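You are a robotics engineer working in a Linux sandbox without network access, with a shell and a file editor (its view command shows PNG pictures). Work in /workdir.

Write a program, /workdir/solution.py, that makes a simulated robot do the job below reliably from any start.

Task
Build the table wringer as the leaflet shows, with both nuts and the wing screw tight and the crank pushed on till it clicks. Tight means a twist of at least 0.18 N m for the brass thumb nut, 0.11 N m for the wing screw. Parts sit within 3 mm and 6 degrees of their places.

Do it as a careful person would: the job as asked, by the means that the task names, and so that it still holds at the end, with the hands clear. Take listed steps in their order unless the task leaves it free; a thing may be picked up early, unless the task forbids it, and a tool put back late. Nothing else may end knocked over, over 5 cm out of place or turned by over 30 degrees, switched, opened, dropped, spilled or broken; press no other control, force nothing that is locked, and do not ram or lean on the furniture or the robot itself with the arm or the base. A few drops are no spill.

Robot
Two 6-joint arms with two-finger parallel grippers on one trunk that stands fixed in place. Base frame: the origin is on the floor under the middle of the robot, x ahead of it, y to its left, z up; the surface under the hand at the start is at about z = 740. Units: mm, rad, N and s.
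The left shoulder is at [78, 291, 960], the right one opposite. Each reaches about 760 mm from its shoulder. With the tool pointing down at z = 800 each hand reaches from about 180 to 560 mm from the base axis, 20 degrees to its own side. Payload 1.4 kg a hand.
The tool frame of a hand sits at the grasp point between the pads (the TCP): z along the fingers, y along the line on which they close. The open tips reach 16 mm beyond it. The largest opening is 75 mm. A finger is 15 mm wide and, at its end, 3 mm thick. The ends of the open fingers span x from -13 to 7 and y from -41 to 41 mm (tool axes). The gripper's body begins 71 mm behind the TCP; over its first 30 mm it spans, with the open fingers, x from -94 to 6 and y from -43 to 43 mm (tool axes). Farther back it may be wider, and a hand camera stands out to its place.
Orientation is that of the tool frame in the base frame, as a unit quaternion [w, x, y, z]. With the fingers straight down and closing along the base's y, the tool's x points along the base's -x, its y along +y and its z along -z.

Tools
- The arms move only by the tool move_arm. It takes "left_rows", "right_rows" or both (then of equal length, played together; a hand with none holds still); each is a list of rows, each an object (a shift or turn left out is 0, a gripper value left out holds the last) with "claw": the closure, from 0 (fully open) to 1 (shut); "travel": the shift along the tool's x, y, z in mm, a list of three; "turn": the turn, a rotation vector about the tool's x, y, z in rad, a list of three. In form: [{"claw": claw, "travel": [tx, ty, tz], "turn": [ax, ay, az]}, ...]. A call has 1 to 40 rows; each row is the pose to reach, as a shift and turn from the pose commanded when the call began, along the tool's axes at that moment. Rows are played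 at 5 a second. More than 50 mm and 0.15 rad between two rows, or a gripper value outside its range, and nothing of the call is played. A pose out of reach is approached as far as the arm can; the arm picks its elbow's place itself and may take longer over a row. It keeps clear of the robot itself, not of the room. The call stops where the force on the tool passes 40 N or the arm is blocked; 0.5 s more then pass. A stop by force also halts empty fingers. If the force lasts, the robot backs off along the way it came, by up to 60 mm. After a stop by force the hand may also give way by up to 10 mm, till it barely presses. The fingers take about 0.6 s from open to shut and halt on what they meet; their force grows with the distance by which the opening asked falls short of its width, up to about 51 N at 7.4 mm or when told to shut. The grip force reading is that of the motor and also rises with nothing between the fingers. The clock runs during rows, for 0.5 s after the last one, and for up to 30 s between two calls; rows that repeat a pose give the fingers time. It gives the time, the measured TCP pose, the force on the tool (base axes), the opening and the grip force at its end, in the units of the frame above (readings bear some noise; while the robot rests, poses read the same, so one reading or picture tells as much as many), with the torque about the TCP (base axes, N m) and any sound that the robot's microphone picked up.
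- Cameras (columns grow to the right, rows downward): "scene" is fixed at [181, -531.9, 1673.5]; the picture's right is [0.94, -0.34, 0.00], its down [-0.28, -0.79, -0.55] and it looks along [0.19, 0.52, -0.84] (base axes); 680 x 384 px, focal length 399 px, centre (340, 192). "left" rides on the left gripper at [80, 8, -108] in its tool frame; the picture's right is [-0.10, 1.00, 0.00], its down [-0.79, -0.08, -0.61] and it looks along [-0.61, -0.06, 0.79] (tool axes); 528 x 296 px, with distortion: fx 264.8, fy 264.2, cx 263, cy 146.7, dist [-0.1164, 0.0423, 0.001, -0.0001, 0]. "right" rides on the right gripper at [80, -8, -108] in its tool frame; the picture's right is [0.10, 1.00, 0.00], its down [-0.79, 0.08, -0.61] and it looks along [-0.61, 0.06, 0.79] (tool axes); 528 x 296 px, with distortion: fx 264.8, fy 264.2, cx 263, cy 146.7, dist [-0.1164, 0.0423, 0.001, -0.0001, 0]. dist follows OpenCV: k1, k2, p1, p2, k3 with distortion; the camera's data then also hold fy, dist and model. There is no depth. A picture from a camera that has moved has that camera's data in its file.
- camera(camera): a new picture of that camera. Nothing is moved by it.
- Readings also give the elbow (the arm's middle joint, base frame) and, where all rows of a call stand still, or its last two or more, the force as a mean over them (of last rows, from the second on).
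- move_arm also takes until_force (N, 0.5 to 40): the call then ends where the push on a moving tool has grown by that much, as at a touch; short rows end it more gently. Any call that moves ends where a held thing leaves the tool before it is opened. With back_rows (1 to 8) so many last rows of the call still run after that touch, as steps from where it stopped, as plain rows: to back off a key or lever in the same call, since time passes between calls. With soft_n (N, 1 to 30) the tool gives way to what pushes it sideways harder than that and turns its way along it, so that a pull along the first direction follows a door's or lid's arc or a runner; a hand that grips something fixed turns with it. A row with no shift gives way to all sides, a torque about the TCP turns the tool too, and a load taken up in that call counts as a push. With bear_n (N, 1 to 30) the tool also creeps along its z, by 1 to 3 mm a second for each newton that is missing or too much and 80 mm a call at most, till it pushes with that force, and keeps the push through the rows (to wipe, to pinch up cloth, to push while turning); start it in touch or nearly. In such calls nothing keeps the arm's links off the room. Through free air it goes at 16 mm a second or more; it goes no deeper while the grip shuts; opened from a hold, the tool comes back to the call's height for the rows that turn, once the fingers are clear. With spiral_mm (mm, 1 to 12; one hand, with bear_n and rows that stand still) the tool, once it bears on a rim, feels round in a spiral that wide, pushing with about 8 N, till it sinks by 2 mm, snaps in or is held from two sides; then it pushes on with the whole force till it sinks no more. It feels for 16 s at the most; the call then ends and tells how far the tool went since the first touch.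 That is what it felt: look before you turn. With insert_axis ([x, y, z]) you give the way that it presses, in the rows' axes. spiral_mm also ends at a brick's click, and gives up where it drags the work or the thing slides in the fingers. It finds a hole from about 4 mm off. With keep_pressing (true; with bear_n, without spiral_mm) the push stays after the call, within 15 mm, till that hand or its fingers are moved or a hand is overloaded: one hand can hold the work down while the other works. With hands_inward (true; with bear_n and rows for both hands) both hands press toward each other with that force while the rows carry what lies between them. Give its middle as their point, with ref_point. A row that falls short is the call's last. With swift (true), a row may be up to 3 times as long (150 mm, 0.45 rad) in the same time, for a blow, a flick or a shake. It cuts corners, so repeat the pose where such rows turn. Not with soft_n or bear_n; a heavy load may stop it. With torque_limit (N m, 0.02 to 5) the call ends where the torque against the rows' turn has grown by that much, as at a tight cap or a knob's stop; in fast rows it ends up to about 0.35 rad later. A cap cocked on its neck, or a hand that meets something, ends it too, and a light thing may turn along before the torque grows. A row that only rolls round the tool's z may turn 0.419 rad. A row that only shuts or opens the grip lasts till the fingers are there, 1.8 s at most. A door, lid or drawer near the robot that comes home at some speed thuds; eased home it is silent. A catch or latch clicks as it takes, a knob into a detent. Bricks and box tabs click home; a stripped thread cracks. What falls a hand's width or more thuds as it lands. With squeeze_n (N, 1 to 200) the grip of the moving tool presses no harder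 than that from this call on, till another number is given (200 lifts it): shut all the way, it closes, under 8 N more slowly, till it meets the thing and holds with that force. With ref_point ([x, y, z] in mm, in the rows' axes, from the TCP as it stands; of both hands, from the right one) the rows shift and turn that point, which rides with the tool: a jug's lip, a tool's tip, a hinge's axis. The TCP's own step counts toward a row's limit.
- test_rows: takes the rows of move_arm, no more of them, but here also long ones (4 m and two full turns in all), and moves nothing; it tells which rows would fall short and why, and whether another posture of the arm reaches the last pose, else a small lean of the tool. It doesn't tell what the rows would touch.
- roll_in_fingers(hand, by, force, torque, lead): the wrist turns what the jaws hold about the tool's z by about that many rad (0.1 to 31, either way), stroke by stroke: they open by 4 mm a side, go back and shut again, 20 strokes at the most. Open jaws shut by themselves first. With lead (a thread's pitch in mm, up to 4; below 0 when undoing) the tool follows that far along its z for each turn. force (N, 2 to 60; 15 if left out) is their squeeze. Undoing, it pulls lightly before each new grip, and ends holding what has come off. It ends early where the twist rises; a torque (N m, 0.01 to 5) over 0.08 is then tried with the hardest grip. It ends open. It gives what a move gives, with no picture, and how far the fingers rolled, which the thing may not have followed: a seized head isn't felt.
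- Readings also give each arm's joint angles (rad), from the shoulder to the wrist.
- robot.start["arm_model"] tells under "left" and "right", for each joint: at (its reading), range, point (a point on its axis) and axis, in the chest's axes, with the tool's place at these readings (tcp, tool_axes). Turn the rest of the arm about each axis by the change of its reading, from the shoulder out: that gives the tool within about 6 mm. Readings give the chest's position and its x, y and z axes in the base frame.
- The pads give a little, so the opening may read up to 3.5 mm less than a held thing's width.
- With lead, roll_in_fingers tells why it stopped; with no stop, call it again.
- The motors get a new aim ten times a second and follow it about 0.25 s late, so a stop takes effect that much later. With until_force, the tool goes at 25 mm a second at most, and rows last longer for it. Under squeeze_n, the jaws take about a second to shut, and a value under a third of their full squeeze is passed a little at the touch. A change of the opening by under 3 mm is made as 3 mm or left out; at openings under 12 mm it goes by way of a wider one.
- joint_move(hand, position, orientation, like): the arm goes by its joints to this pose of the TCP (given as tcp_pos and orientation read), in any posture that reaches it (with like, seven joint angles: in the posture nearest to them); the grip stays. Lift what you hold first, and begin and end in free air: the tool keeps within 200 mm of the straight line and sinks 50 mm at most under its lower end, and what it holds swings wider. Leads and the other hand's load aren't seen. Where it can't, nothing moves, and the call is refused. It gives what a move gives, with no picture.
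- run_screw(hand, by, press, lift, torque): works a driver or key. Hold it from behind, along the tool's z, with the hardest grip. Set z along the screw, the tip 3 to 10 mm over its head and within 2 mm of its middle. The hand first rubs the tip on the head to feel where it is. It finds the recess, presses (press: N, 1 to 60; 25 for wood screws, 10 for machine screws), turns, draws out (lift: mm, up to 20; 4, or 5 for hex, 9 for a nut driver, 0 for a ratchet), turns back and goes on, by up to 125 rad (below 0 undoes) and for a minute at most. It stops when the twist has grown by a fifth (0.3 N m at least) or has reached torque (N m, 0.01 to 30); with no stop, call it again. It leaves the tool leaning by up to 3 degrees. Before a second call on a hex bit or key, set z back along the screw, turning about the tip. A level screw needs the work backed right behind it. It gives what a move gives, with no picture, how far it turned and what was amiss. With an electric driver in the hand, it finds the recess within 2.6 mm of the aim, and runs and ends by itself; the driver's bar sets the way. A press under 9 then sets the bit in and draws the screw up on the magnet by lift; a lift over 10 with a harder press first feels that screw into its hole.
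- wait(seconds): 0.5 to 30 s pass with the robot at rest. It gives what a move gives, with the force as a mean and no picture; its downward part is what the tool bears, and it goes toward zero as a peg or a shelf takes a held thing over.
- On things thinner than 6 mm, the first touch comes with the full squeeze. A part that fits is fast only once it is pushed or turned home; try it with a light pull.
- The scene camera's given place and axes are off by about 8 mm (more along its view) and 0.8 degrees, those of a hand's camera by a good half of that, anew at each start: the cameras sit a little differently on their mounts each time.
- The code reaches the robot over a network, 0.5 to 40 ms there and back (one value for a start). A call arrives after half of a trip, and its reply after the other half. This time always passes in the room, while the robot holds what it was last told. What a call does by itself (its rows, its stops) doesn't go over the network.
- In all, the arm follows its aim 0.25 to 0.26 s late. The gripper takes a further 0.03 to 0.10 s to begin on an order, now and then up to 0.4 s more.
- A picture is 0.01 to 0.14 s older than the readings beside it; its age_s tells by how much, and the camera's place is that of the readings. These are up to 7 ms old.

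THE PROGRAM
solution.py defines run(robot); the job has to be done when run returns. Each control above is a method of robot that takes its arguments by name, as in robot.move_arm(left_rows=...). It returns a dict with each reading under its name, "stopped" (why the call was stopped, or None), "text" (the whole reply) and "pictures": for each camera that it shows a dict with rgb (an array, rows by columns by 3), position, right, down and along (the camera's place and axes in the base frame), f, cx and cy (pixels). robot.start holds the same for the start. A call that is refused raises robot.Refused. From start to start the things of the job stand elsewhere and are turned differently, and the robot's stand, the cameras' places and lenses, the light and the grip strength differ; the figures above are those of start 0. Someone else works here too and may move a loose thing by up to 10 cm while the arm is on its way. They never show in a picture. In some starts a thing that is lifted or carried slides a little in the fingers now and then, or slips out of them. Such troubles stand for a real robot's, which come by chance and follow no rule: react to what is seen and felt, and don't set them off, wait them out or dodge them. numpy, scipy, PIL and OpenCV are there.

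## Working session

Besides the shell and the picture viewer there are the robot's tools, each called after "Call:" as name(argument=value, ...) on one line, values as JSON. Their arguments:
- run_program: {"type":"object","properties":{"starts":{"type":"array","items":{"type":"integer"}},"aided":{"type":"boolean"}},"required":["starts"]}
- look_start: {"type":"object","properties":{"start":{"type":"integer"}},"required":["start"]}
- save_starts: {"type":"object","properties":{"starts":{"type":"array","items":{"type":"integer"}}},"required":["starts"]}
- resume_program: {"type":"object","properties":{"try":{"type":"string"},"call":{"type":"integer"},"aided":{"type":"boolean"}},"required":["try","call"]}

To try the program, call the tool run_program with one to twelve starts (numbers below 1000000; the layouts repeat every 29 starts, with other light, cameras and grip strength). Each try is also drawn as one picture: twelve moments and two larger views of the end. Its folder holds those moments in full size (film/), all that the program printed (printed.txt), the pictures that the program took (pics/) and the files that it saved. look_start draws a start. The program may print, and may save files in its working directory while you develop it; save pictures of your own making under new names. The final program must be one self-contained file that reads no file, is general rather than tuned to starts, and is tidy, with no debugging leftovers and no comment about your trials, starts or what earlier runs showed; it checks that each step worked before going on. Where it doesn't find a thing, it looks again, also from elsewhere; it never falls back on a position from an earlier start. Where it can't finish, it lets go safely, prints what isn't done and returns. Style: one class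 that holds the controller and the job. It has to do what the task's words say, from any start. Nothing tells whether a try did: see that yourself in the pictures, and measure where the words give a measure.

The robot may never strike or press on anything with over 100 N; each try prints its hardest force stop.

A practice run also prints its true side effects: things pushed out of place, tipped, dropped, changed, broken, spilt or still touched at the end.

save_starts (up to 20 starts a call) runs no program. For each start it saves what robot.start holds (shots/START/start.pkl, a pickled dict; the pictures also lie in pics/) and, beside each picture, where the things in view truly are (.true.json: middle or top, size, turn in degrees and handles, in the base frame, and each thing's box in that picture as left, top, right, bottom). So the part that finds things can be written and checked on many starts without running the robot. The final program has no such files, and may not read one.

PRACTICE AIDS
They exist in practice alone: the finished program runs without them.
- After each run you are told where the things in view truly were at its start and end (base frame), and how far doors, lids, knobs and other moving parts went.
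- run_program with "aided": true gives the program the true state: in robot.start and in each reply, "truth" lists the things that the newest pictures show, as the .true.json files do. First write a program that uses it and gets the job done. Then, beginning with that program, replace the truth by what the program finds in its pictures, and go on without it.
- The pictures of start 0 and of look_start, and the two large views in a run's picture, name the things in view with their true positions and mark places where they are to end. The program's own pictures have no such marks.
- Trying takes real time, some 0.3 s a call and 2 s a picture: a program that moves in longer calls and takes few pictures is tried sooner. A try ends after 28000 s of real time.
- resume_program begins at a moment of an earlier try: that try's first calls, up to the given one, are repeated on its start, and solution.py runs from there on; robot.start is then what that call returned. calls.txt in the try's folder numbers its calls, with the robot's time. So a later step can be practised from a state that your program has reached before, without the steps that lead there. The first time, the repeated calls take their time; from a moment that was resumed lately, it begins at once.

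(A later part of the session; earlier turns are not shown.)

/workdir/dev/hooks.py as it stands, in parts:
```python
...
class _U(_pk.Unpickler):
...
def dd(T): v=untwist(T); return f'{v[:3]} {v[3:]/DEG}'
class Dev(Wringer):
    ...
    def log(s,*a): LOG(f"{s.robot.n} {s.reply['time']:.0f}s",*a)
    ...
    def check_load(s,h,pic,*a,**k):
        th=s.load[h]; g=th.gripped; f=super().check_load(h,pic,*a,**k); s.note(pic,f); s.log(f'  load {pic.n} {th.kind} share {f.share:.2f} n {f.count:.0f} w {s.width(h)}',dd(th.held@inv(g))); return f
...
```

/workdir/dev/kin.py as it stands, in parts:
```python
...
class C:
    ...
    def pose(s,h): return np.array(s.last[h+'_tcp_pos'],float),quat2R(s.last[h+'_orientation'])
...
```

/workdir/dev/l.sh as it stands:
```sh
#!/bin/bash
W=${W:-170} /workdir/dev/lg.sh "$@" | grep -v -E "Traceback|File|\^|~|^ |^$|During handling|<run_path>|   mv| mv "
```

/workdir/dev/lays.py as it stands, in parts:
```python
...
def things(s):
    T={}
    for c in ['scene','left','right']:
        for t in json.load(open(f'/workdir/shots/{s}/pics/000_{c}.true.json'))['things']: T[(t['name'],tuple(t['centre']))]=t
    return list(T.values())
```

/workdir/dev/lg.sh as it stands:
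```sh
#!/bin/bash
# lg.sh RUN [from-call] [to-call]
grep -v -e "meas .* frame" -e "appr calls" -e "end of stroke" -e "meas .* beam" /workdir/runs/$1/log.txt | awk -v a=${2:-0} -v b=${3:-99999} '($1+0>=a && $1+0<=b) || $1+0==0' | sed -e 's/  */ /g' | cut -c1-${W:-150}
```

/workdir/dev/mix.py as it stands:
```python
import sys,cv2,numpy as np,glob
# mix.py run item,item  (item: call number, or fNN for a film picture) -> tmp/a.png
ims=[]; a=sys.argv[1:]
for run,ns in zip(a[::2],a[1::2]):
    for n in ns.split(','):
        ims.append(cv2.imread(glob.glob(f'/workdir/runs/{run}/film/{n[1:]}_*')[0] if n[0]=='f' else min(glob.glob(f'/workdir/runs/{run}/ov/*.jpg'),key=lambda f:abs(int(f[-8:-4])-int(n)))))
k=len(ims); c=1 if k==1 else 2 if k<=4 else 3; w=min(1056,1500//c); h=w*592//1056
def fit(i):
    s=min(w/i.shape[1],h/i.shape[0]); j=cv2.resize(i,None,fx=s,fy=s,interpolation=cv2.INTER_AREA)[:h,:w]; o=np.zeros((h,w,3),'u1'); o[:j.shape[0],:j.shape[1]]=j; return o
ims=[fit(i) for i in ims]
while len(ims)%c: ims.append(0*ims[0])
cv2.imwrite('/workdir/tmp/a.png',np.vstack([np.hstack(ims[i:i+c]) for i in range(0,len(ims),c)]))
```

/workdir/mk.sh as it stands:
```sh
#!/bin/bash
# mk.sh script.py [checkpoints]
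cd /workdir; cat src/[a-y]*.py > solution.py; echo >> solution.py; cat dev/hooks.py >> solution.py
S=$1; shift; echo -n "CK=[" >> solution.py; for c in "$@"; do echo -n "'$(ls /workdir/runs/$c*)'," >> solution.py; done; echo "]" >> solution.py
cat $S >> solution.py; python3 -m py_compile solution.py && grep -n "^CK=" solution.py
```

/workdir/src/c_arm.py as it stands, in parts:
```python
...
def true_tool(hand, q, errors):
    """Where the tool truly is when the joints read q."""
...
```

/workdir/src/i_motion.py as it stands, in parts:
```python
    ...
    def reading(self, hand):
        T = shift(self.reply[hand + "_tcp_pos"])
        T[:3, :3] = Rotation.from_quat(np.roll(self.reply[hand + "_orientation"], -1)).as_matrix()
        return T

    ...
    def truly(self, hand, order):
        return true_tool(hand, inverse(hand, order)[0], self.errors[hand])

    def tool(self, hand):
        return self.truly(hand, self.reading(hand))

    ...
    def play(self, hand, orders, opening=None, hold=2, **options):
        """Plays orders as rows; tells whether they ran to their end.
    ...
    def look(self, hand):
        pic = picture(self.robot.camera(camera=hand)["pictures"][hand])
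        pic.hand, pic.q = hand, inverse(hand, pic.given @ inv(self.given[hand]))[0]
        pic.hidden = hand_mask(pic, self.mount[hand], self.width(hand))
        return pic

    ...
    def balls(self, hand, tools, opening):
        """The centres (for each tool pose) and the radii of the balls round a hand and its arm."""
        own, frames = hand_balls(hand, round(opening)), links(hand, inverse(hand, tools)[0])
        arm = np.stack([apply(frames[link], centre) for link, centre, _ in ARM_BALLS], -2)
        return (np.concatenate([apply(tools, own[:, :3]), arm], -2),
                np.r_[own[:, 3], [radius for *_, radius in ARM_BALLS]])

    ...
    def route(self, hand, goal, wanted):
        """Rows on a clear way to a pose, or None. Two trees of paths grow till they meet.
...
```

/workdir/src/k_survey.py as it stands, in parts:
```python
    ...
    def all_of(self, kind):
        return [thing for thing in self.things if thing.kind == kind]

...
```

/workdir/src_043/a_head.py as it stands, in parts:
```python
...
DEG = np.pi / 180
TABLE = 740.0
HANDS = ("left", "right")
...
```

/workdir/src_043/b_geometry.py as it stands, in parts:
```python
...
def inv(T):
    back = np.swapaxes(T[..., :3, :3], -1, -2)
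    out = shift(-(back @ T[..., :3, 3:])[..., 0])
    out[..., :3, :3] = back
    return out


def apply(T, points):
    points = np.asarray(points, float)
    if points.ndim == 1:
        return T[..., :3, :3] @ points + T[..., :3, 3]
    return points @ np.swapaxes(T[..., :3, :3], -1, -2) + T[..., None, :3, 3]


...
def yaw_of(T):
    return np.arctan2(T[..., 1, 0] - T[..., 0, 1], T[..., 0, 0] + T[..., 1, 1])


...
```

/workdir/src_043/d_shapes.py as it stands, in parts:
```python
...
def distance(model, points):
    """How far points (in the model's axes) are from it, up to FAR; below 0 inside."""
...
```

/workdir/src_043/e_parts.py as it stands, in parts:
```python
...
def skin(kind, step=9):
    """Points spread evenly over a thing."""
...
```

```bash
cd /workdir; W=190 dev/l.sh 045_start264 353 472; python3 dev/mix.py 045_start264 392,412,422,430,433,461
```

```text
353 601s GAUGE 353 top roller [-1.8 0.9 -0.4] True 0.95/83 [31. 0.3 0.1]
353 601s CK toproller cpu 133 rss 428
353 601s INSTALL block [100. 0. 123.5]
353 601s PLAN block right cost 3.9 tilt -30 lean 0 at [ 0. 0. 21.] [ 393.6 -152. 740. ] -> [308. 58.7 881.5] cpu 0.1
357 610s meas 357 block share 0.93 n 68 sur 1 [-1.3 -0.4 -0.1] [ 0. 0.1 -0.5]
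360 615s shut 24.4 [2.9, -0.7, 1.7]
362 617s load 362 block share 0.97 n 60 w 24.4 [1. 0.1 0.2] [0.4 2. 0.1]
362 617s route cpu 0.5 rows None
364 621s load 364 block share 0.89 n 58 w 24.4 [ 1.3 -0.1 0.4] [0.2 1.3 0. ]
368 625s load 368 block share 0.91 n 60 w 24.4 [ 1.3 -0.1 0.3] [0.1 2.5 0.1]
375 631s creep to 46.5 False -1.1,0.1,65.3 0.8,-0.0,56.0 0.1,-0.4,54.6 0.2,-0.4,52.8 0.2,-3.5,52.6 0.3,-5.4,52.1 F [6.9, 3.2, 5.6]
377 642s > move_arm | the right tool went since the first touch: [0.4, -0.5, -5.1] stopped in row 1 (right hand): it sank and bears again, or is held from two sides; the commanded pose is no
377 642s FEEL False [ 0.3 -5.4 52.1] [ 0.2 -8.6 47.2] [0.4, -1.7, 2.4]
381 645s load 381 block share 0.87 n 58 w 24.4 [1.4 0.1 0.3] [ 0.3 0.4 -0. ]
388 652s creep to 46.5 False 1.8,-1.6,63.1 -0.6,0.5,56.8 -0.7,-0.9,55.0 0.6,-0.4,52.7 0.6,-1.1,52.6 0.6,-1.9,52.6 F [6.8, 1.5, 8.2]
390 661s > move_arm | the right tool went since the first touch: [0.0, 0.3, -23.5] stopped in row 1 (right hand): it sank and bears again, or is held from two sides; the commanded pose is no
390 661s FEEL True [ 0.6 -1.9 52.6] [ 0.5 -4.1 -0.3] [9.0, 1.5, 3.2]
390 661s creep to 38.5 True 0.5,-4.1,-0.3 F [9.0, 1.5, 3.2]
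390 661s creep to 18.0 True 0.5,-4.1,-0.3 F [9.0, 1.5, 3.2]
394 665s GAUGE 394 block [-0.9 -0.9 -3.8] True 0.88/53 [-1.5 -1.3 0.3]
394 665s CK block cpu 135 rss 428
394 665s INSTALL block [-100. 0. 123.5]
394 665s PLAN block left cost 4.1 tilt 20 lean 0 at [ 0. 0. 21.] [ 281.4 -118.9 740. ] -> [456.1 193. 881.5] cpu 0.1
398 680s meas 398 block share 0.81 n 137 sur 0 [-1.3 -0.1 0.3] [ 0. 0. -0.2]
401 685s shut 24.4 [-4.5, 7.4, 1.7]
403 687s load 403 block share 0.88 n 108 w 24.4 [-2.6 0. -0.8] [ 0.3 -0.4 -0.2]
403 687s route cpu 0.7 rows None
404 692s ARRIVAL left [ 6.5 -5.5 -2.2]
405 692s load 405 block share 0.98 n 105 w 24.4 [-2.9 0. -0.8] [ 0.2 0.5 -0.1]
411 698s load 411 block share 0.92 n 105 w 24.4 [-2.8 0.1 -1. ] [ 0.2 0.6 -0. ]
419 706s creep to 46.5 True 1.1,-0.3,63.0 0.4,-0.4,53.7 -0.1,-0.4,52.6 0.0,-0.7,49.5 0.3,0.2,47.8 0.5,1.0,45.7 F [-0.1, 0.7, 2.8]
422 709s creep to 38.5 True 0.5,1.0,45.7 -0.1,-0.4,43.2 0.5,-0.0,41.1 0.2,-0.2,38.8 F [-0.9, -0.1, 2.5]
426 713s creep to 18.0 False -0.6,-0.5,22.3 -0.9,0.1,20.0 -1.0,-0.1,19.6 -0.7,-0.4,19.2 F [2.4, -0.5, 13.4]
429 716s GAUGE 429 block [ 0.8 1. 19.8] True 0.53/65 0.65/86 0.94/94 [-1.3 -3.4 0.3]
433 724s GAUGE 433 block [-1.7 -0.6 20.1] True 0.64/45 0.62/68 0.92/58 [-2.4 2.3 -0. ]
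433 724s SETBACK the block does not sit in its place
433 724s INSTALL block [-100. 0. 123.5]
433 724s PLAN block left cost 4.1 tilt 20 lean 0 at [ 0. 0. 21.] [456.8 193.8 883.6] -> [456.1 193.1 881.5] cpu 0.0
438 734s meas 438 block share 0.83 n 91 sur 1 [0.5 1.4 0.1] [ 0. -0. 1.8]
441 739s shut 24.6 [1.5, 0.6, 2.9]
443 741s load 443 block share 0.96 n 112 w 24.6 [-0.4 0.1 -0.4] [-0.3 1.2 0.7]
445 742s load 445 block share 0.96 n 113 w 24.6 [-0.4 0.1 -0.4] [-0.3 1.2 0.7]
451 749s load 451 block share 0.95 n 113 w 24.6 [-0.4 0.1 -0.5] [-0.3 1.4 0.6]
457 754s creep to 46.5 True -0.2,-0.5,60.6 -0.6,0.7,56.9 0.0,0.4,54.1 0.1,-0.8,50.5 0.2,-0.5,48.0 0.4,-0.4,45.8 F [3.3, -1.0, 1.8]
461 758s creep to 38.5 True 0.4,-0.4,45.8 0.6,-0.5,43.8 0.6,0.3,42.3 0.5,0.5,40.4 0.7,-0.2,37.7 F [1.1, -0.6, 2.0]
466 763s creep to 18.0 False 0.1,0.6,23.1 -0.4,0.1,21.3 -0.6,-0.1,20.0 -0.3,-0.1,19.2 -0.5,-0.2,19.1 F [-3.2, 0.3, 11.9]
469 766s GAUGE 469 block [ 0.8 1.8 18.8] True 0.65/67 0.57/74 0.98/82 [ 0.5 -3.1 0.4]
472 770s GAUGE 472 block [ 0.9 1.5 19.7] True 0.57/57 0.65/71 0.99/69 [-1.2 -2.6 0.5]
472 770s SETBACK the block does not sit in its place
472 770s INSTALL block [-100. 0. 123.5]
472 770s PLAN block left cost 4.1 tilt 20 lean 0 at [ 0. 0. 21.] [456.9 193.9 883.2] -> [456.1 193.2 881.5] cpu 0.0
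```

View /workdir/tmp/a.png

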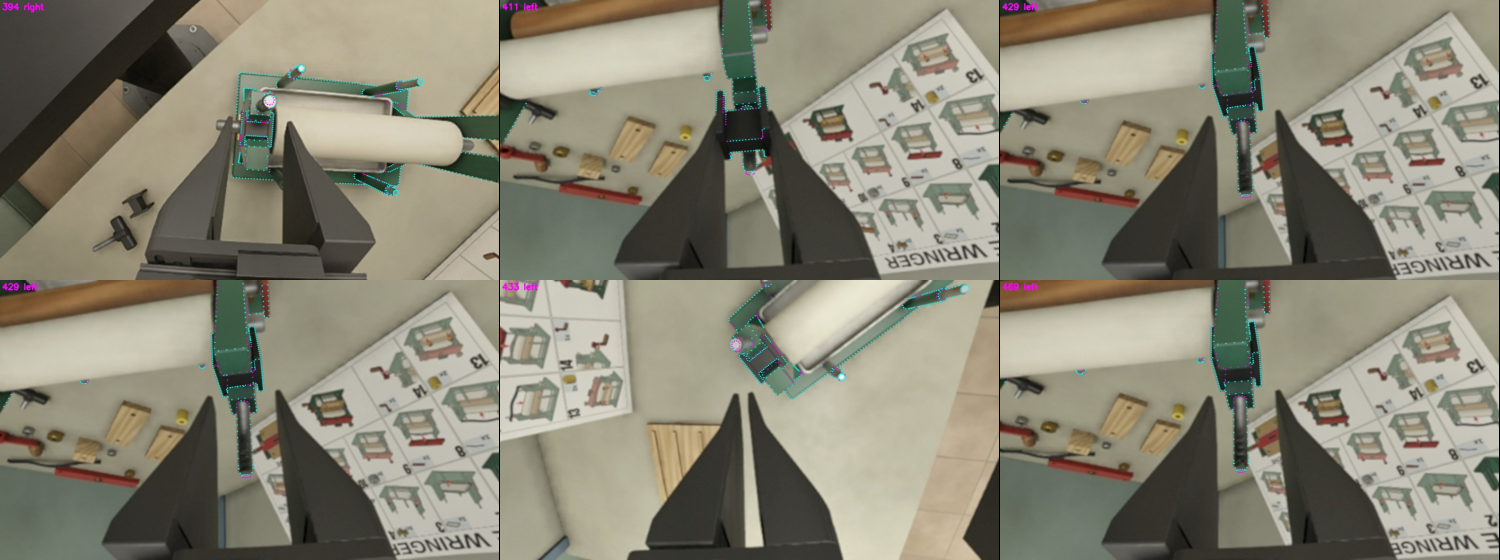

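```bash
cd /workdir; grep -E "GAUGE [0-9]+ (top roller|block)|SETBACK the block" runs/045_start2*/log.txt | grep -v start264 | sed 's/runs.045_start//; s/.log.txt//' | cut -c1-130; grep -n '"top roller"\|"block"\|"bearing"\|"wooden roller"\|def slider\|def roller' -A3 src/e_parts.py | head -50
```

```text
261:343 564s   GAUGE 343 top roller [-0.   0.2  0.2] True 0.96/61 [ 9.   0.1 -0.3]
261:394 648s   GAUGE 394 block [0.3 1.9 2. ] True 0.71/67 0.80/68 [  1.1   0.6 180. ]
261:427 689s   GAUGE 427 block [-0.7  1.8  2.1] True 0.88/70 [  -0.6   -1.1 -179.5]
268:380 717s   GAUGE 380 top roller [-0.   0.1 -1.2] True 0.87/84 [ 9.  -0.3  0.2]
268:414 766s   GAUGE 414 block [-0.4 -1.6  2.2] True 0.66/61 0.61/76 0.58/81 0.42/103 0.44/108 [-0.   0.9 -1. ]
268:463 843s   GAUGE 463 block [ 0.3 -1.6  2.1] True 0.81/67 [-0.2 -0.2  1.2]
272:378 666s   GAUGE 378 top roller [-0.3 -0.9 -0.9] True 1.00/59 [-31.    0.   -0.2]
272:418 748s   GAUGE 418 block [-0.2 -1.8 -2.8] True 0.90/57 [  0.6  -0.8 179.8]
272:447 798s   GAUGE 447 block [ 0.5 -0.2  3. ] True 0.73/53 0.80/52 0.54/55 0.49/75 0.45/78 [-0.1 -0.4  0.2]
273:539 1061s   GAUGE 539 top roller [ 1.5  1.1 -1.7] True 0.90/20 0.28/66 0.32/55 0.31/56 0.21/57 [31.  -0.   0.1]
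273:571 1112s   GAUGE 571 block [-0.1 -1.7  2.5] True 0.91/71 [ 1.   0.7 -0.7]
273:616 1193s   GAUGE 616 block [0.4 1.2 4.1] True 0.72/52 0.71/54 0.76/58 0.68/65 0.51/68 [ -0.8   1.6 178.5]
280:349 570s   GAUGE 349 top roller [-0.8 -0.9 -0.3] True 1.00/45 [-24.   -0.3   0.1]
280:398 651s   GAUGE 398 block [0.1 2.6 8.6] True 0.63/53 0.75/75 0.55/73 0.39/92 0.45/104 [  -0.6   -3.  -179.4]
280:401 656s   GAUGE 401 block [-0.2  2.1 -0.3] True 0.73/59 0.75/58 0.54/62 0.46/79 0.46/85 [ -0.8   1.4 179.7]
280:435 701s   GAUGE 435 block [-0.7 -0.   1.8] True 0.78/49 0.53/60 0.65/63 0.61/76 0.48/86 [-0.3  0.2 -0.6]
283:377 671s   GAUGE 377 top roller [1.3 0.3 1.5] True 0.98/43 [31.  -0.   0.2]
283:409 723s   GAUGE 409 block [-0.7  0.2  2.6] True 0.86/50 [ -0.8  -0.1 179.8]
283:458 807s   GAUGE 458 block [-0.7 -0.  19.7] True 0.72/57 0.65/87 0.87/95 [ 0.  -0.3  0.4]
283:461 814s   GAUGE 461 block [ 0.5  1.6 12.2] True 0.62/39 0.81/55 [ 0.5 -0.1 -0.1]
283:461 814s SETBACK the block does not sit in its place
283:493 852s   GAUGE 493 block [-0.9 -1.7  1.2] True 0.87/72 [0.2 0.3 1. ]
284:372 696s   GAUGE 372 top roller [ 1.8 -0.5 -0.1] True 0.93/43 [-24.   -0.    0.1]
284:406 738s   GAUGE 406 block [-0.7 -0.8 19.4] True 0.59/53 0.50/77 0.87/89 [  -5.4   -2.2 -179.6]
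284:409 743s   GAUGE 409 block [-0.4 -1.2 19.8] True 0.72/50 0.64/67 0.85/86 [  -2.4   -1.5 -179.3]
284:409 743s SETBACK the block does not sit in its place
284:442 781s   GAUGE 442 block [ 1.1  1.6 -1.9] True 0.75/54 0.78/63 0.49/75 0.49/77 0.45/108 [   1.4    0.3 -179.4]
284:489 846s   GAUGE 489 block [-0.5  0.3  1.3] True 0.91/63 [  -0.1   -1.5 -179.5]
286:403 749s   GAUGE 403 top roller [-0.8 -1.  -0.3] True 0.97/39 [-24.   -0.4   0.1]
286:464 866s   GAUGE 464 block [0.6 1.2 1. ] True 0.74/57 0.61/87 0.57/88 0.55/102 0.48/109 [ -0.3   1.4 179.8]
286:482 911s SETBACK the block is not where it was
286:519 956s   GAUGE 519 block [ 0.2  1.9 -2.9] True 0.68/58 0.70/60 0.65/73 0.58/86 0.43/93 [ -0.7   2.1 177.7]
28:def slider_shape(x, y, core, prongs, stuff):
29-    """A bearing or pressure block: a core between two flanges, each with two prongs."""
30-    pieces = [box(-8.95, 8.95, -5.55, 5.55, *core, stuff)]
31-    for s in SIGNS:
--
48:def roller_shape(long_end, stuff):
49-    return solid([rod((0, 0), "x", -85.4, 85.4, 22, stuff), rod((0, 0), "x", -115.6, -85.4, 6, "steel"),
50-                  rod((0, 0), "x", 85.4, long_end, 6, "steel")])
51-
--
79:    "bearing": slider_shape(12.6, 14, (0, 15.8), (15.8, 21.3), "brass"),
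80:    "wooden roller": roller_shape(137, "beech"),
81:    "top roller": roller_shape(115.6, "white"),
82:    "block": slider_shape(12.4, 13.6, (7.3, 25.9), (0, 7.3), "black"),
83-    "spring": spring_shape(),
84-    "beam": solid([box(-114, 114, -27, 27, 0, 16, "red"), rod((0, 0), "z", 16, 20.1, 10.4, "brass"),
85-                   hole((0, 0), 20.1, 4.45)] + [hole(stud, 16, 4.45) for stud in STUDS]),
--
102:LYING = {"wooden roller": shift(0, 0, 22), "top roller": shift(0, 0, 22), "crank": shift(0, 0, 11.9),
103-         "screw": shift(0, 40, 7.8) @ spin("x", 90 * DEG)}
104-FLIPPED_CRANK = LYING["crank"] @ spin("x", np.pi)
105:SUPPORTS = {"wooden roller": ("cradle", 8), "top roller": ("cradle", 8), "board": ("holder", 37.5)}
106-# Into how many like sectors a turn about the vertical divides; 0 for round things.
107:FOLDS = {"frame": 1, "wooden roller": 1, "screw": 1, "crank": 1, "leaflet": 1, "holder": 4,
108-         "collar": 0, "nut": 0, "guide": 0}
109-
110-
```

```bash
cd /workdir; grep -h -E "GAUGE [0-9]+ top roller" runs/04[0-3]*/log.txt | awk '{print $7,$8}' | tr -d '[' | awk '{print ($1==""?$2:$1)}' | tr '\n' ' '; echo; grep -c "SETBACK the block does not sit" runs/04[0-3]*/log.txt | grep -v ":0"; sed -n 1,60p src/e_parts.py
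```

```text
1.3 -0.6 -1.2 0.7 -0.5 -1.4 -1.4 1.7 -0.2 1. -0. 1.2 0.5 -0.3 0.2 -0.2 0.2 -1.6 0.4 -1.4 1.2 0.4 -0.7 
runs/040_start113/log.txt:1
runs/041_start155/log.txt:3
# ---------------------------------------------------------------------------------------------
# The wringer. Its x runs along the rollers to the crank, its front is at -y. The origin of each
# part is in the middle of its underside; that of a roller, crank or screw is on its axis.

SIGNS = (1, -1)
STUDS = ((100.0, -16.5), (-100.0, 16.5))
PIN_X, PIN_Y = 60.0, 57.6


def frame_shape():
    pieces = [box(-124.6, 115, -69.3, 69.3, 3, 13.6, "green"),
              prism([(-24, 13.6), (24, 13.6), (14, 99.6), (-14, 99.6)], "x", -123, -119.4, "red")]
    for stud in STUDS:
        pieces += [rod(stud, "z", 175.5, 215.8, 3.7, "steel"),
                   rod(stud, "z", 215.8, 219.5, 3.7, "steel", 2.2)]
    for s in SIGNS:
        pieces.append(prism([(-49.3, 13.6), (49.3, 13.6), (26.6, 58), (-26.6, 58)], "x",
                            s * 92.5, s * 107.5, "green"))
        for t in SIGNS:
            pin, tip = (s * PIN_X, t * PIN_Y), 93.3 if t > 0 else 112.3
            post = [(6.9, 58), (26.6, 58), (26.6, 175.5), (10.8, 175.5), (6.9, 169.8)]
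            pieces += [prism([(t * y, z) for y, z in post], "x", s * 92.5, s * 107.5, "green"),
                       rod(pin, "z", 13.6, 87.9, 5.6, "green"), rod(pin, "z", 87.9, tip, 4, "steel"),
                       rod(pin, "z", tip, tip + 5.4, 4, "steel", 2.8)]
    return solid(pieces, 4)


def slider_shape(x, y, core, prongs, stuff):
    """A bearing or pressure block: a core between two flanges, each with two prongs."""
    pieces = [box(-8.95, 8.95, -5.55, 5.55, *core, stuff)]
    for s in SIGNS:
        pieces.append(box(s * 8.95, s * x, -y, y, *core, stuff))
        pieces += [box(s * 8.95, s * x, t * 7.25, t * y, *prongs, stuff) for t in SIGNS]
    return solid(pieces, 1.5)


def pan_shape():
    floor = [(s * x, t * y) for s, t, order in ((1, 1, 1), (-1, 1, -1), (-1, -1, 1), (1, -1, -1))
             for x, y in ((88.8, 45), (84, 49.9))[::order]]
    pieces = [prism(floor, "z", 0, 2, "white")]
    for s in SIGNS:
        for low, high, stuff in ((0, 19.9, "wall"), (19.9, 20, "rim")):
            pieces += [box(-84, 84, s * 47.2, s * 49.9, low, high, stuff),
                       box(s * 86.1, s * 88.8, -45, 45, low, high, stuff)]
    return solid(pieces, 4)


def roller_shape(long_end, stuff):
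    return solid([rod((0, 0), "x", -85.4, 85.4, 22, stuff), rod((0, 0), "x", -115.6, -85.4, 6, "steel"),
                  rod((0, 0), "x", 85.4, long_end, 6, "steel")])


def spring_shape():
    bow = ((0, 20.6), (20, 19.2), (45, 13.6), (80, 8.3), (117.8, 8.3))
    pieces = [box(s * 115.3, s * 117.8, -6, 6, 0, 5.8, "blue") for s in SIGNS]
    pieces += [prism([(s * a, b), (s * c, d), (s * c, d - 2.5), (s * a, b - 2.5)], "y", -6, 6, "blue")
               for s in SIGNS for (a, b), (c, d) in zip(bow, bow[1:])]
    return solid(pieces)
```

```bash
cd /workdir; W=170 dev/l.sh 045_start283 377 493 | grep -E "PLAN|creep|FEEL|GAUGE"; W=170 dev/l.sh 045_start284 372 442 | grep -E "PLAN|creep|FEEL|GAUGE"; grep -h -A1 "creep to -18" runs/045*/log.txt | grep "creep to -18" | awk '{print $(NF-4), $NF, $(NF-1),$(NF-2)}' | cut -d, -f1 | paste - - | awk '{print $1+$2, $1, $2}' | tr '\n' ';'
```

```text
377 671s GAUGE 377 top roller [1.3 0.3 1.5] True 0.98/43 [31. -0. 0.2]
377 671s PLAN block right cost 2.7 tilt -10 lean 0 at [ 0. 0. 21.] [ 389.8 -236. 740. ] -> [329. -33. 881.5] cpu 0.1
403 710s creep to 46.5 False 0.2,-0.1,63.0 -0.0,0.1,55.8 0.6,0.2,52.9 0.6,0.4,51.9 0.9,0.9,51.4 1.3,1.1,50.9 F [-1.5, 3.5, 14.5]
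405 718s FEEL True [ 1.3 1.1 50.9] [0.8 2.9 3.7] [3.8, 5.1, 3.6]
405 718s creep to 38.5 True 0.8,2.9,3.7 F [3.8, 5.1, 3.6]
405 718s creep to 18.0 True 0.8,2.9,3.7 F [3.8, 5.1, 3.6]
409 723s GAUGE 409 block [-0.7 0.2 2.6] True 0.86/50 [ -0.8 -0.1 179.8]
409 723s PLAN block right cost 3.3 tilt 45 lean 0 at [ 0. 0. 21.] [ 683.7 -250. 740. ] -> [400. 240. 740.] cpu 0.5
409 723s PLAN block left cost 3.2 tilt 10 lean 0 at [ 0. 0. 21.] [400. 240. 740.] -> [415.1 147.5 881.5] cpu 0.5
425 756s PLAN block left cost 2.7 tilt 10 lean 0 at [ 0. 0. 21.] [399.2 238. 740. ] -> [415.1 147.5 881.5] cpu 0.1
447 796s creep to 46.5 True 0.1,-0.2,59.5 0.4,0.7,55.3 -0.0,0.5,53.1 0.6,-0.6,49.1 0.5,0.8,48.0 0.1,0.5,46.2 F [5.4, -2.5, 1.2]
450 799s creep to 38.5 True 0.1,0.5,46.2 -0.3,0.2,42.9 -0.0,-0.8,40.3 0.1,-0.5,38.3 F [4.6, -0.9, 1.5]
455 804s creep to 18.0 False -0.5,0.7,24.6 -0.4,-0.2,21.8 -0.4,-0.1,20.6 -1.3,0.3,19.8 -1.2,0.6,19.3 F [2.8, -1.7, 13.7]
458 807s GAUGE 458 block [-0.7 -0. 19.7] True 0.72/57 0.65/87 0.87/95 [ 0. -0.3 0.4]
461 814s GAUGE 461 block [ 0.5 1.6 12.2] True 0.62/39 0.81/55 [ 0.5 -0.1 -0.1]
461 814s PLAN block left cost 3.7 tilt 10 lean 0 at [ 0. 0. 21.] [415.6 148.5 875.7] -> [415.2 147.6 881.5] cpu 0.0
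485 844s creep to 46.5 True 0.0,-0.1,61.1 -0.0,0.8,55.3 0.2,-0.8,51.1 -0.2,-0.4,49.8 -0.4,0.3,47.8 0.2,-0.1,45.6 F [-2.1, 0.1, 0.7]
488 846s creep to 38.5 True 0.2,-0.1,45.6 -0.1,0.2,43.6 -0.1,-0.0,40.8 -0.6,0.7,38.2 F [-1.2, 0.1, 3.1]
490 849s creep to 18.0 False -0.2,1.3,28.7 -0.6,1.3,28.4 F [-0.3, 0.4, 20.0]
493 852s GAUGE 493 block [-0.9 -1.7 1.2] True 0.87/72 [0.2 0.3 1. ]
493 852s PLAN spring left cost 3.2 tilt 0 lean 0 at [ 0. 0. 16.] [339. 479.9 740. ] -> [372.1 57.4 885. ] cpu 0.0
372 696s GAUGE 372 top roller [ 1.8 -0.5 -0.1] True 0.93/43 [-24. -0. 0.1]
372 696s PLAN block left cost 2.5 tilt 10 lean 0 at [ 0. 0. 21.] [289.1 -35.4 740. ] -> [429.2 248.3 881.5] cpu 0.1
396 728s creep to 46.5 True -0.0,0.2,61.8 -0.4,0.3,54.7 0.3,-0.8,53.8 -0.0,0.1,49.9 -0.1,0.0,47.6 0.0,-0.3,46.6 F [4.6, -0.2, 1.1]
399 731s creep to 38.5 True 0.0,-0.3,46.6 -0.6,0.7,43.1 0.2,0.2,41.4 0.0,0.2,39.5 F [3.1, -0.7, 1.8]
403 735s creep to 18.0 True 1.0,0.1,24.4 0.9,-0.4,21.7 0.3,0.2,19.7 0.4,-0.0,18.9 F [4.5, 0.1, 9.4]
406 738s GAUGE 406 block [-0.7 -0.8 19.4] True 0.59/53 0.50/77 0.87/89 [ -5.4 -2.2 -179.6]
409 743s GAUGE 409 block [-0.4 -1.2 19.8] True 0.72/50 0.64/67 0.85/86 [ -2.4 -1.5 -179.3]
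409 743s PLAN block left cost 2.6 tilt 10 lean 0 at [ 0. 0. 21.] [430.1 248.8 883.3] -> [429.3 248.2 881.5] cpu 0.0
432 771s creep to 46.5 True -1.5,0.8,58.9 0.4,-0.7,56.6 0.6,0.4,52.7 0.2,0.3,50.0 0.4,-0.3,49.0 0.7,-0.7,46.6 F [0.2, -0.2, 2.7]
435 774s creep to 38.5 True 0.7,-0.7,46.6 -0.0,0.5,43.8 -0.6,0.5,40.8 -0.2,0.4,38.1 F [2.0, 0.6, 2.4]
439 778s creep to 18.0 True 0.7,0.1,24.9 1.0,0.2,21.4 0.3,-0.3,19.4 0.8,0.1,16.9 F [-3.7, 0.8, 1.0]
442 781s GAUGE 442 block [ 1.1 1.6 -1.9] True 0.75/54 0.78/63 0.49/75 0.49/77 0.45/108 [ 1.4 0.3 -179.4]
442 781s PLAN block left cost 3.3 tilt 45 lean 0 at [ 0. 0. 21.] [672.3 73.1 740. ] -> [340. 510. 740.] cpu 0.4
442 781s PLAN block left cost 3.0 tilt 10 lean 0 at [ 0. 0. 21.] [340. 510. 740.] -> [277.2 118.3 881.5] cpu 0.4
-0.1 8.2 -8.3;0.6 8.8 -8.2;-0.6 7.7 -8.3;1.3 8.2 -6.9;-1.3 8.0 -9.3;1 9.0 -8.0;-3.5 7.4 -10.9;4.1 8.3 -4.2;2 10.1 -8.1;7.8 13.0 -5.2;1.8 10.1 -8.3;10.5 13.8 -3.3;-1 7.7 -8.7;2.9 9.8 -6.9;0.1 7.6 -7.5;2.4 8.9 -6.5;-0.1 9.0 -9.1;-2.4 7.5 -9.9;
```

```bash
cd /workdir; W=170 dev/l.sh 045_start264 623 815 | grep -v "meas"
```

```text
623 945s GAUGE 623 block [ 0.4 1.2 19.7] True 0.64/49 0.65/48 0.82/55 [ 1.4 -1.9 0.4]
623 945s SETBACK the block does not sit in its place
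623 945s INSTALL block [-100. 0. 123.5]
623 945s PLAN block left cost 4.1 tilt 20 lean 0 at [ 0. 0. 21.] [456.9 194. 883.2] -> [456.2 193.4 881.5] cpu 0.0
630 955s shut 24.4 [5.8, -0.7, 6.9]
632 957s load 632 block share 0.96 n 118 w 24.4 [ 0.8 0.1 -0.3] [0. 1. 0.2]
634 959s load 634 block share 0.98 n 118 w 24.4 [ 0.8 0.1 -0.2] [0. 1.1 0.2]
640 965s load 640 block share 0.94 n 117 w 24.4 [ 0.8 0. -0.3] [0. 1. 0.1]
646 971s creep to 46.5 False -1.0,2.5,61.9 0.3,2.5,56.6 0.3,2.3,54.0 0.9,2.7,51.8 0.9,2.7,51.5 0.4,2.5,51.0 F [1.3, -0.4, 9.2]
648 983s > move_arm | the left tool went since the first touch: [-6.7, 4.8, -6.3] stopped in row 1 (left hand): it sank and bears again, or is held from two sides; the co
648 983s FEEL False [ 0.4 2.5 51. ] [ 1.1 -5.7 45.6] [0.0, -0.4, 2.0]
652 986s load 652 block share 0.97 n 117 w 24.4 [ 0.8 0. -0.4] [0. 1.1 0.1]
658 992s creep to 46.5 True 1.3,-2.9,62.0 0.4,-2.9,58.4 -0.6,-2.0,55.4 0.2,-2.5,52.1 -0.4,-3.0,50.0 0.4,-2.7,47.3 F [1.8, 0.0, 2.0]
662 996s creep to 38.5 True 0.4,-2.7,47.3 0.3,-2.5,44.8 -0.4,-2.0,42.9 0.0,-1.3,40.7 -0.9,-0.1,37.9 F [-1.6, -0.4, 2.7]
667 1001s creep to 18.0 False -0.8,0.7,24.3 -0.9,0.6,21.8 -1.7,0.5,20.1 -1.2,0.5,19.5 -1.0,0.5,19.3 F [2.9, -1.2, 14.5]
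670 1004s GAUGE 670 block [ 0.6 1.4 19.3] True 0.61/76 0.57/96 0.86/96 [-0. -3.2 -0.2]
673 1007s GAUGE 673 block [-0.3 1.5 34.7] True 0.67/60 0.72/61 0.76/55 0.73/54 0.77/47 [ 0.2 -2.1 0.3]
673 1007s SETBACK the block does not sit in its place
673 1007s INSTALL block [-100. 0. 123.5]
673 1007s PLAN block left cost 4.1 tilt 20 lean 0 at [ 0. 0. 21.] [456.9 194.1 898.2] -> [456.2 193.4 881.5] cpu 0.0
680 1017s shut 15.8 [-6.4, 0.7, -0.3]
682 1020s SETBACK the grip on the block missed
682 1020s INSTALL block [-100. 0. 123.5]
682 1020s PLAN block left cost 9.0 tilt 20 lean 0 at [ 0. 0. 21.] [448.8 200.7 898.2] -> [456.2 193.4 881.5] cpu 0.3
688 1026s SETBACK the block is not where it was
688 1026s RECOVER
739 1162s GAUGE 739 block None False 0.00/0 0.00/0 0.00/0 0.00/0 0.00/0 [-0. 0. 1.6]
741 1167s GAUGE 741 block None True 0.51/41 0.49/48 0.52/82 0.54/101 0.68/108 [-1.3 2. 1.5]
743 1170s GAUGE 743 block [ -1.2 -12.5 26. ] True 0.48/37 0.55/46 0.67/51 0.78/60 0.60/61 [ 0.7 -1.3 0.1]
746 1179s GAUGE 746 block None True 0.34/53 0.27/84 0.31/99 0.28/100 0.27/123 [-1.2 1.3 2.7]
749 1188s GAUGE 749 block None True 0.44/53 0.36/64 0.32/74 0.35/102 0.45/116 [1. 0.7 2.1]
752 1197s GAUGE 752 block None True 0.43/37 0.48/45 0.56/54 0.46/79 0.40/80 [0.6 0.9 2.2]
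752 1197s INSTALL block [-100. 0. 123.5]
752 1197s PLAN block left cost 8.5 tilt 20 lean 0 at [ 0. 0. 21.] [448.8 200.7 889.5] -> [456.4 193.2 881.5] cpu 0.2
759 1210s shut 24.4 [-8.4, 0.5, 0.2]
761 1212s load 761 block share 0.86 n 118 w 24.4 [-5.3 -0.1 9.2] [ 0.6 12.4 -0.5]
763 1214s load 763 block share 0.84 n 118 w 24.4 [0.3 0.1 0.1] [ 0.3 -0.9 -0.3]
769 1221s load 769 block share 0.80 n 117 w 24.6 [ 0.1 -0.1 0. ] [ 0.8 0.2 -0.7]
776 1227s creep to 46.5 True 0.4,-1.0,62.1 0.4,0.0,55.7 0.3,0.4,53.6 0.2,-0.6,50.8 -0.3,-1.0,48.4 0.2,-0.8,46.1 F [-0.3, 0.3, 2.0]
779 1230s creep to 38.5 True 0.2,-0.8,46.1 0.1,-0.6,43.8 0.1,-0.2,40.7 0.2,-0.0,38.6 F [-0.6, -1.0, 2.8]
782 1233s creep to 18.0 False 0.9,0.7,26.0 0.5,0.7,25.1 0.8,0.9,24.4 F [-2.9, 0.8, 17.0]
785 1236s GAUGE 785 block [ 0.8 0.1 19.4] True 0.69/60 0.75/75 0.90/82 [-0.3 -3.2 0.5]
787 1238s GAUGE 787 block [1.1 1.7 3.2] True 0.73/61 0.74/64 0.81/100 [-0.7 -2.1 1.3]
787 1238s CK block cpu 169 rss 428
787 1238s INSTALL spring [ 0. 0. 145.]
787 1238s PLAN spring right cost 2.5 tilt 10 lean 0 at [ 0.5 0. 16. ] [ 340.8 -478.2 740. ] -> [310. -90. 740.] cpu 0.2
787 1238s PLAN spring left cost 3.1 tilt 10 lean 0 at [ 0.5 0. 16. ] [310. -90. 740.] -> [382.4 125.9 885. ] cpu 0.2
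794 1251s shut 11.3 [2.6, -1.6, 3.3]
796 1253s load 796 spring share 1.00 n 68 w 11.3 [ 0.2 -0.1 0. ] [-0.1 0.7 -0.3]
796 1253s route cpu 1.2 rows None
798 1258s load 798 spring share 1.00 n 68 w 11.3 [0.4 0. 0.3] [-0. 0.6 -0.3]
803 1265s PLAN spring left cost 2.6 tilt 10 lean 0 at [ 0.5 0. 16. ] [308.7 -90.9 740. ] -> [382.4 125.9 885. ] cpu 0.1
811 1285s shut 11.3 [-5.9, 8.5, 2.3]
813 1288s shut 0.0 [0.0, -1.8, -0.7]
813 1288s SETBACK the spring slipped in the fingers
813 1288s RECOVER
```

```bash
cd /workdir; W=190 dev/l.sh 045_start273 101 135 | grep -v "PLAN .* roller"; W=190 dev/l.sh 045_start273 1337 1400
```

```text
102 207s meas 100 board share 0.93 n 177 sur 1 [-0.5 -0.6 -1.2] [ 0.1 -0. -0. ]
102 207s meas 102 board share 0.97 n 225 sur 1 [ 0.3 -0.2 -0.7] [ 0.1 -0. -0. ]
102 207s tugged to [ 578.7 -396.9 740. ] 92
102 207s PLAN board right cost 4.4 tilt 45 lean 0 at [19.6 0. 10.9] [ 578.7 -396.9 740. ] -> [ 400. -360. 740.] cpu 0.1
105 215s meas 105 board share 0.95 n 102 sur 7 [-1.8 -4.4 0.1] [-0.1 0.1 -0.5]
108 221s shut 48.7 [-11.7, 0.8, 3.8]
110 222s load 110 board share 0.82 n 128 w 48.7 [-0. 0.1 1.8] [0.4 0.2 0. ]
110 222s route cpu 1.4 rows None
112 228s load 112 board share 0.75 n 118 w 49.0 [-0.8 0.1 4.5] [ 0.2 -14.9 0.1]
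114 232s > move_arm | stops so far: 1, the hardest at 50 N stopped in row 4 (right hand): the force on the tool passed its limit at 50 N (the readings are from after the stop); the commanded
117 235s meas 117 board share 0.21 n 81 sur 6 BAD [-1.1 7.9 0.4] [0. 0.1 0.1]
117 235s PLAN block right cost 2.2 tilt 30 lean 0 at [ 0. 0. 21.] [ 411.1 -178. 740. ] -> [370. 150. 740.] cpu 0.0
119 239s meas 119 block share 0.92 n 136 sur 1 [ 1.3 -0.7 0.8] [-0.1 0. 0. ]
123 244s shut 24.2 [-2.6, -1.3, 3.8]
125 246s load 125 block share 0.98 n 102 w 24.2 [-0.3 -0. 0.3] [ 0.1 -0.2 -0.1]
125 246s route cpu 1.3 rows None
127 251s load 127 block share 0.97 n 101 w 24.2 [ 0. -0. 0.2] [ 0.1 -0.5 -0.1]
132 258s meas 132 block share 0.96 n 134 sur 4 [1.7 1.5 2.4] [-0.3 -0.1 0. ]
132 258s PLAN block right cost 2.0 tilt 10 lean 0 at [ 0. 0. 21.] [ 389.5 -260.8 740. ] -> [340. 90. 740.] cpu 0.0
135 263s meas 135 block share 0.98 n 122 sur 1 [ 0.9 -0. 0.6] [-0.1 -0. -0.3]
1337 2515s GAUGE 1337 guide [-0.4 -0.3 -0.6] True 1.00/54 [ 0.1 0.1 -105. ]
1337 2515s CK guide cpu 347 rss 471
1337 2515s INSTALL guide [-60. -57.6 100. ]
1337 2515s PLAN guide right cost 3.3 tilt 45 lean 0 at [ 1.4 0. 13.6] [ 637.2 -587.4 740. ] -> [ 340. -480. 740.] cpu 0.4
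1337 2515s PLAN guide right cost 2.6 tilt 0 lean 0 at [ 0. 0. 13.] [ 340. -480. 740.] -> [382.4 -92.6 840. ] cpu 0.4
1341 2524s meas 1341 guide share 0.94 n 65 sur 1 [ 0.1 -0.9 -0.9] [ 0. 0.1 -0. ]
1344 2529s shut 19.2 [-13.6, 6.6, 3.3]
1346 2531s load 1346 guide share 0.97 n 58 w 19.2 [-0.6 -0. 0.3] [ 0.1 1. -0.1]
1346 2531s route cpu 0.7 rows None
1348 2535s load 1348 guide share 0.97 n 58 w 19.2 [-1. -0. 0.9] [ 0. -0.2 0. ]
1353 2542s meas 1353 guide share 0.98 n 90 sur 1 [2.7 1.4 0.1] [-0. -0. 0.]
1353 2542s PLAN guide right cost 2.1 tilt 0 lean 0 at [ 0. 0. 13.] [ 342.2 -478.7 740. ] -> [382.4 -92.6 840. ] cpu 0.3
1356 2546s meas 1356 guide share 0.99 n 77 sur 1 [0.9 1.2 0.2] [-0. -0. 0.]
1360 2552s shut 19.7 [-2.0, 0.4, 2.7]
1362 2554s load 1362 guide share 0.84 n 65 w 19.7 [-0.4 -0. 0.5] [ 0. -0.3 -0. ]
1362 2554s route cpu 1.2 rows None
1365 2565s load 1365 guide share 0.97 n 65 w 19.7 [-0.5 0. 0.7] [ 0. -0.4 0. ]
1369 2569s load 1369 guide share 0.76 n 21 w 19.7 [-8.2 0.1 10.1] [-0. -4.2 0. ]
1372 2572s creep to 12.0 True -3.4,-8.1,20.7 -0.2,-2.1,17.2 -0.0,-2.5,14.9 -1.2,-1.9,12.6 F [-1.5, 0.1, 1.9]
1374 2574s creep to -1.0 False 0.6,-1.9,7.8 0.8,-1.6,7.3 F [-2.8, 3.5, 16.9]
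1376 2594s > move_arm | the right tool went since the first touch: [5.4, -7.5, -18.2] stops so far: 1, the hardest at 50 N stopped in row 1 (right hand): it sank and bears again, or is held 
1376 2594s FEEL True [ 0.8 -1.6 7.3] [ 4.5 6.2 -9.4] [0.2, 0.2, 2.7]
1379 2597s GAUGE 1379 guide None False 0.00/0 0.00/0 0.00/0 [ -0. -0. -105.]
1382 2602s GAUGE 1382 guide None True 0.37/55 0.34/62 0.34/65 [ -1.5 0.7 -105. ]
1384 2606s GAUGE 1384 guide None True 0.36/54 0.43/67 0.39/69 [ -1. 0.2 -105. ]
1386 2609s GAUGE 1386 guide None True 0.49/53 0.38/70 0.36/70 [ 1.8 -0.2 -105. ]
1388 2612s GAUGE 1388 guide None True 0.40/73 0.31/75 0.37/79 [ -0.5 0.4 -105. ]
1388 2612s SETBACK the guide does not sit in its place
1388 2612s RECOVER
```

```bash
cd /workdir; python3 dev/mix.py 045_start273 110,112,117,1365,1369,1379,1382,1386,1388
```

```text
(no output)
```

View /workdir/tmp/a.png

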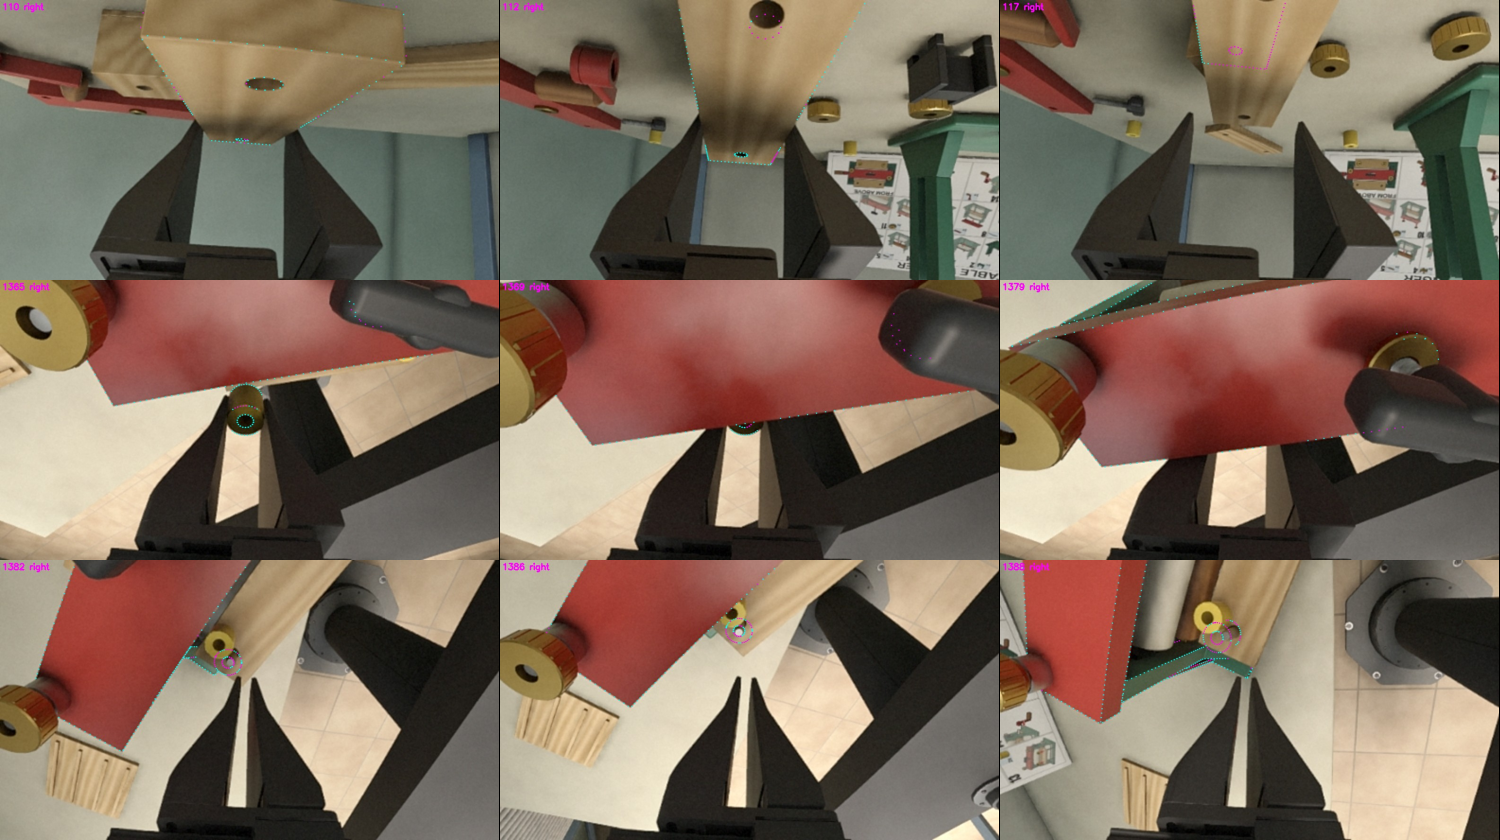

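```bash
cd /workdir; cat > dev/s14.py <<'E'
def script(s):
    st=_U(open('/workdir/runs/045_start273/ov/0110.pkl','rb')).load()['state']
    s.things=st['things']; s.errors=st['errors']; s.frame=s.things[0]; s.cov=st['cov'].astype('f8'); s.reply=s.robot.start
    b=[t for t in s.things if t.hand][0]; s.load['right']=b; s.opening['right']=0
    for h in HANDS: s.order[h]=s.reading(h)
    H=s.all_of('holder')[0]
    s.log('holder',H.pose[:3,3],'board',(s.tool('right')@b.held)[:3,3],round(yaw_of(s.tool('right')@b.held)/DEG))
    st2=_U(open('/workdir/runs/045_start273/ov/0112.pkl','rb')).load()['pic']
    goal=true_tool('right',st2['q'],s.errors['right']); s.log('goal',goal[:3,3],(goal@b.held)[:3,3],round(yaw_of(goal@b.held)/DEG))
    rows=s.route('right',goal,22)
    def gp(T):
        P=apply(T@b.held,skin('board',5)); c,r=s.balls('right',T[None],49)
        return distance(H.model,apply(inv(H.pose),P)).min().round(),(distance(H.model,apply(inv(H.pose),c[0]))-r).min().round(),(P[:,2].min()-TABLE).round()
    for k in range(0,len(rows),2):
        s.play('right',rows[k:k+2],hold=0)
        s.log(k,'plan',gp(s.truly('right',rows[k:k+2][-1])),'real',gp(s.tool('right')),dd(inv(s.order['right'])@s.reading('right')),s.reply['right_force'])
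        s.check_load('right',s.look('right'))
        im=s.robot.camera(camera='scene')['pictures']['scene']['rgb']; cv2.imwrite(f'sc{k:02d}.png',np.asarray(im)[...,::-1])
E
./mk.sh dev/s14.py 045_start273/ck0044
```

```text
3158:CK=['/workdir/runs/045_start273/ck0044_survey.pkl',]
```

Call:
resume_program(try="045_start273", call=109)

```text
start 273: the program ran to its end; ended at 232 s after 24 calls; force stops 0; side effects: mg board0 is still touched; picture: runs/046_start273/film.png
truly, at the start (base frame, mm): wringer frame middle [573.0, -86.0, 849.0], turned -97.0 degrees; drip pan middle [402.0, 400.0, 750.0], turned 106.0 degrees; bronze bearing middle [436.0, 250.0, 751.0], turned 74.0 degrees; pressure block middle [384.0, -258.0, 753.0], turned 84.0 degrees; bronze bearing middle [369.0, 243.0, 751.0], turned -60.0 degrees; pressure block middle [406.0, -175.0, 753.0], turned -41.0 degrees; wooden roller middle [561.0, 220.0, 770.0], turned -18.0 degrees; top roller middle [642.0, 204.0, 770.0], turned 162.0 degrees; leaf spring middle [464.0, -76.0, 750.0], turned -88.0 degrees; top beam middle [391.0, -14.0, 750.0], turned -89.0 degrees; steel collar middle [450.0, 87.0, 746.0], turned 13.0 degrees; feed board middle [570.0, -315.0, 746.0], turned -88.0 degrees; cloth guide middle [677.0, -257.0, 751.0], turned -67.0 degrees; steel collar middle [715.0, -137.0, 746.0], turned -166.0 degrees; feed board middle [713.0, -418.0, 746.0], turned 25.0 degrees; cloth guide middle [632.0, -585.0, 751.0], turned 154.0 degrees
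truly, at the end (base frame, mm): wringer frame middle [573.0, -86.0, 849.0], turned -97.0 degrees; drip pan middle [402.0, 400.0, 750.0], turned 106.0 degrees; bronze bearing middle [436.0, 250.0, 751.0], turned 74.0 degrees; pressure block middle [384.0, -258.0, 753.0], turned 84.0 degrees; bronze bearing middle [369.0, 243.0, 751.0], turned -60.0 degrees; pressure block middle [406.0, -175.0, 753.0], turned -41.0 degrees; wooden roller middle [561.0, 220.0, 770.0], turned -18.0 degrees; top roller middle [642.0, 204.0, 770.0], turned 162.0 degrees; leaf spring middle [514.0, 424.0, 750.0], turned 90.0 degrees; top beam middle [441.0, -595.0, 750.0], turned 166.0 degrees; steel collar middle [450.0, 87.0, 746.0], turned 13.0 degrees; feed board middle [395.0, -362.0, 798.0], turned -18.0 degrees; cloth guide middle [677.0, -257.0, 751.0], turned -67.0 degrees; steel collar middle [715.0, -137.0, 746.0], turned -166.0 degrees; feed board middle [713.0, -418.0, 746.0], turned 25.0 degrees; cloth guide middle [632.0, -585.0, 751.0], turned 154.0 degrees
```

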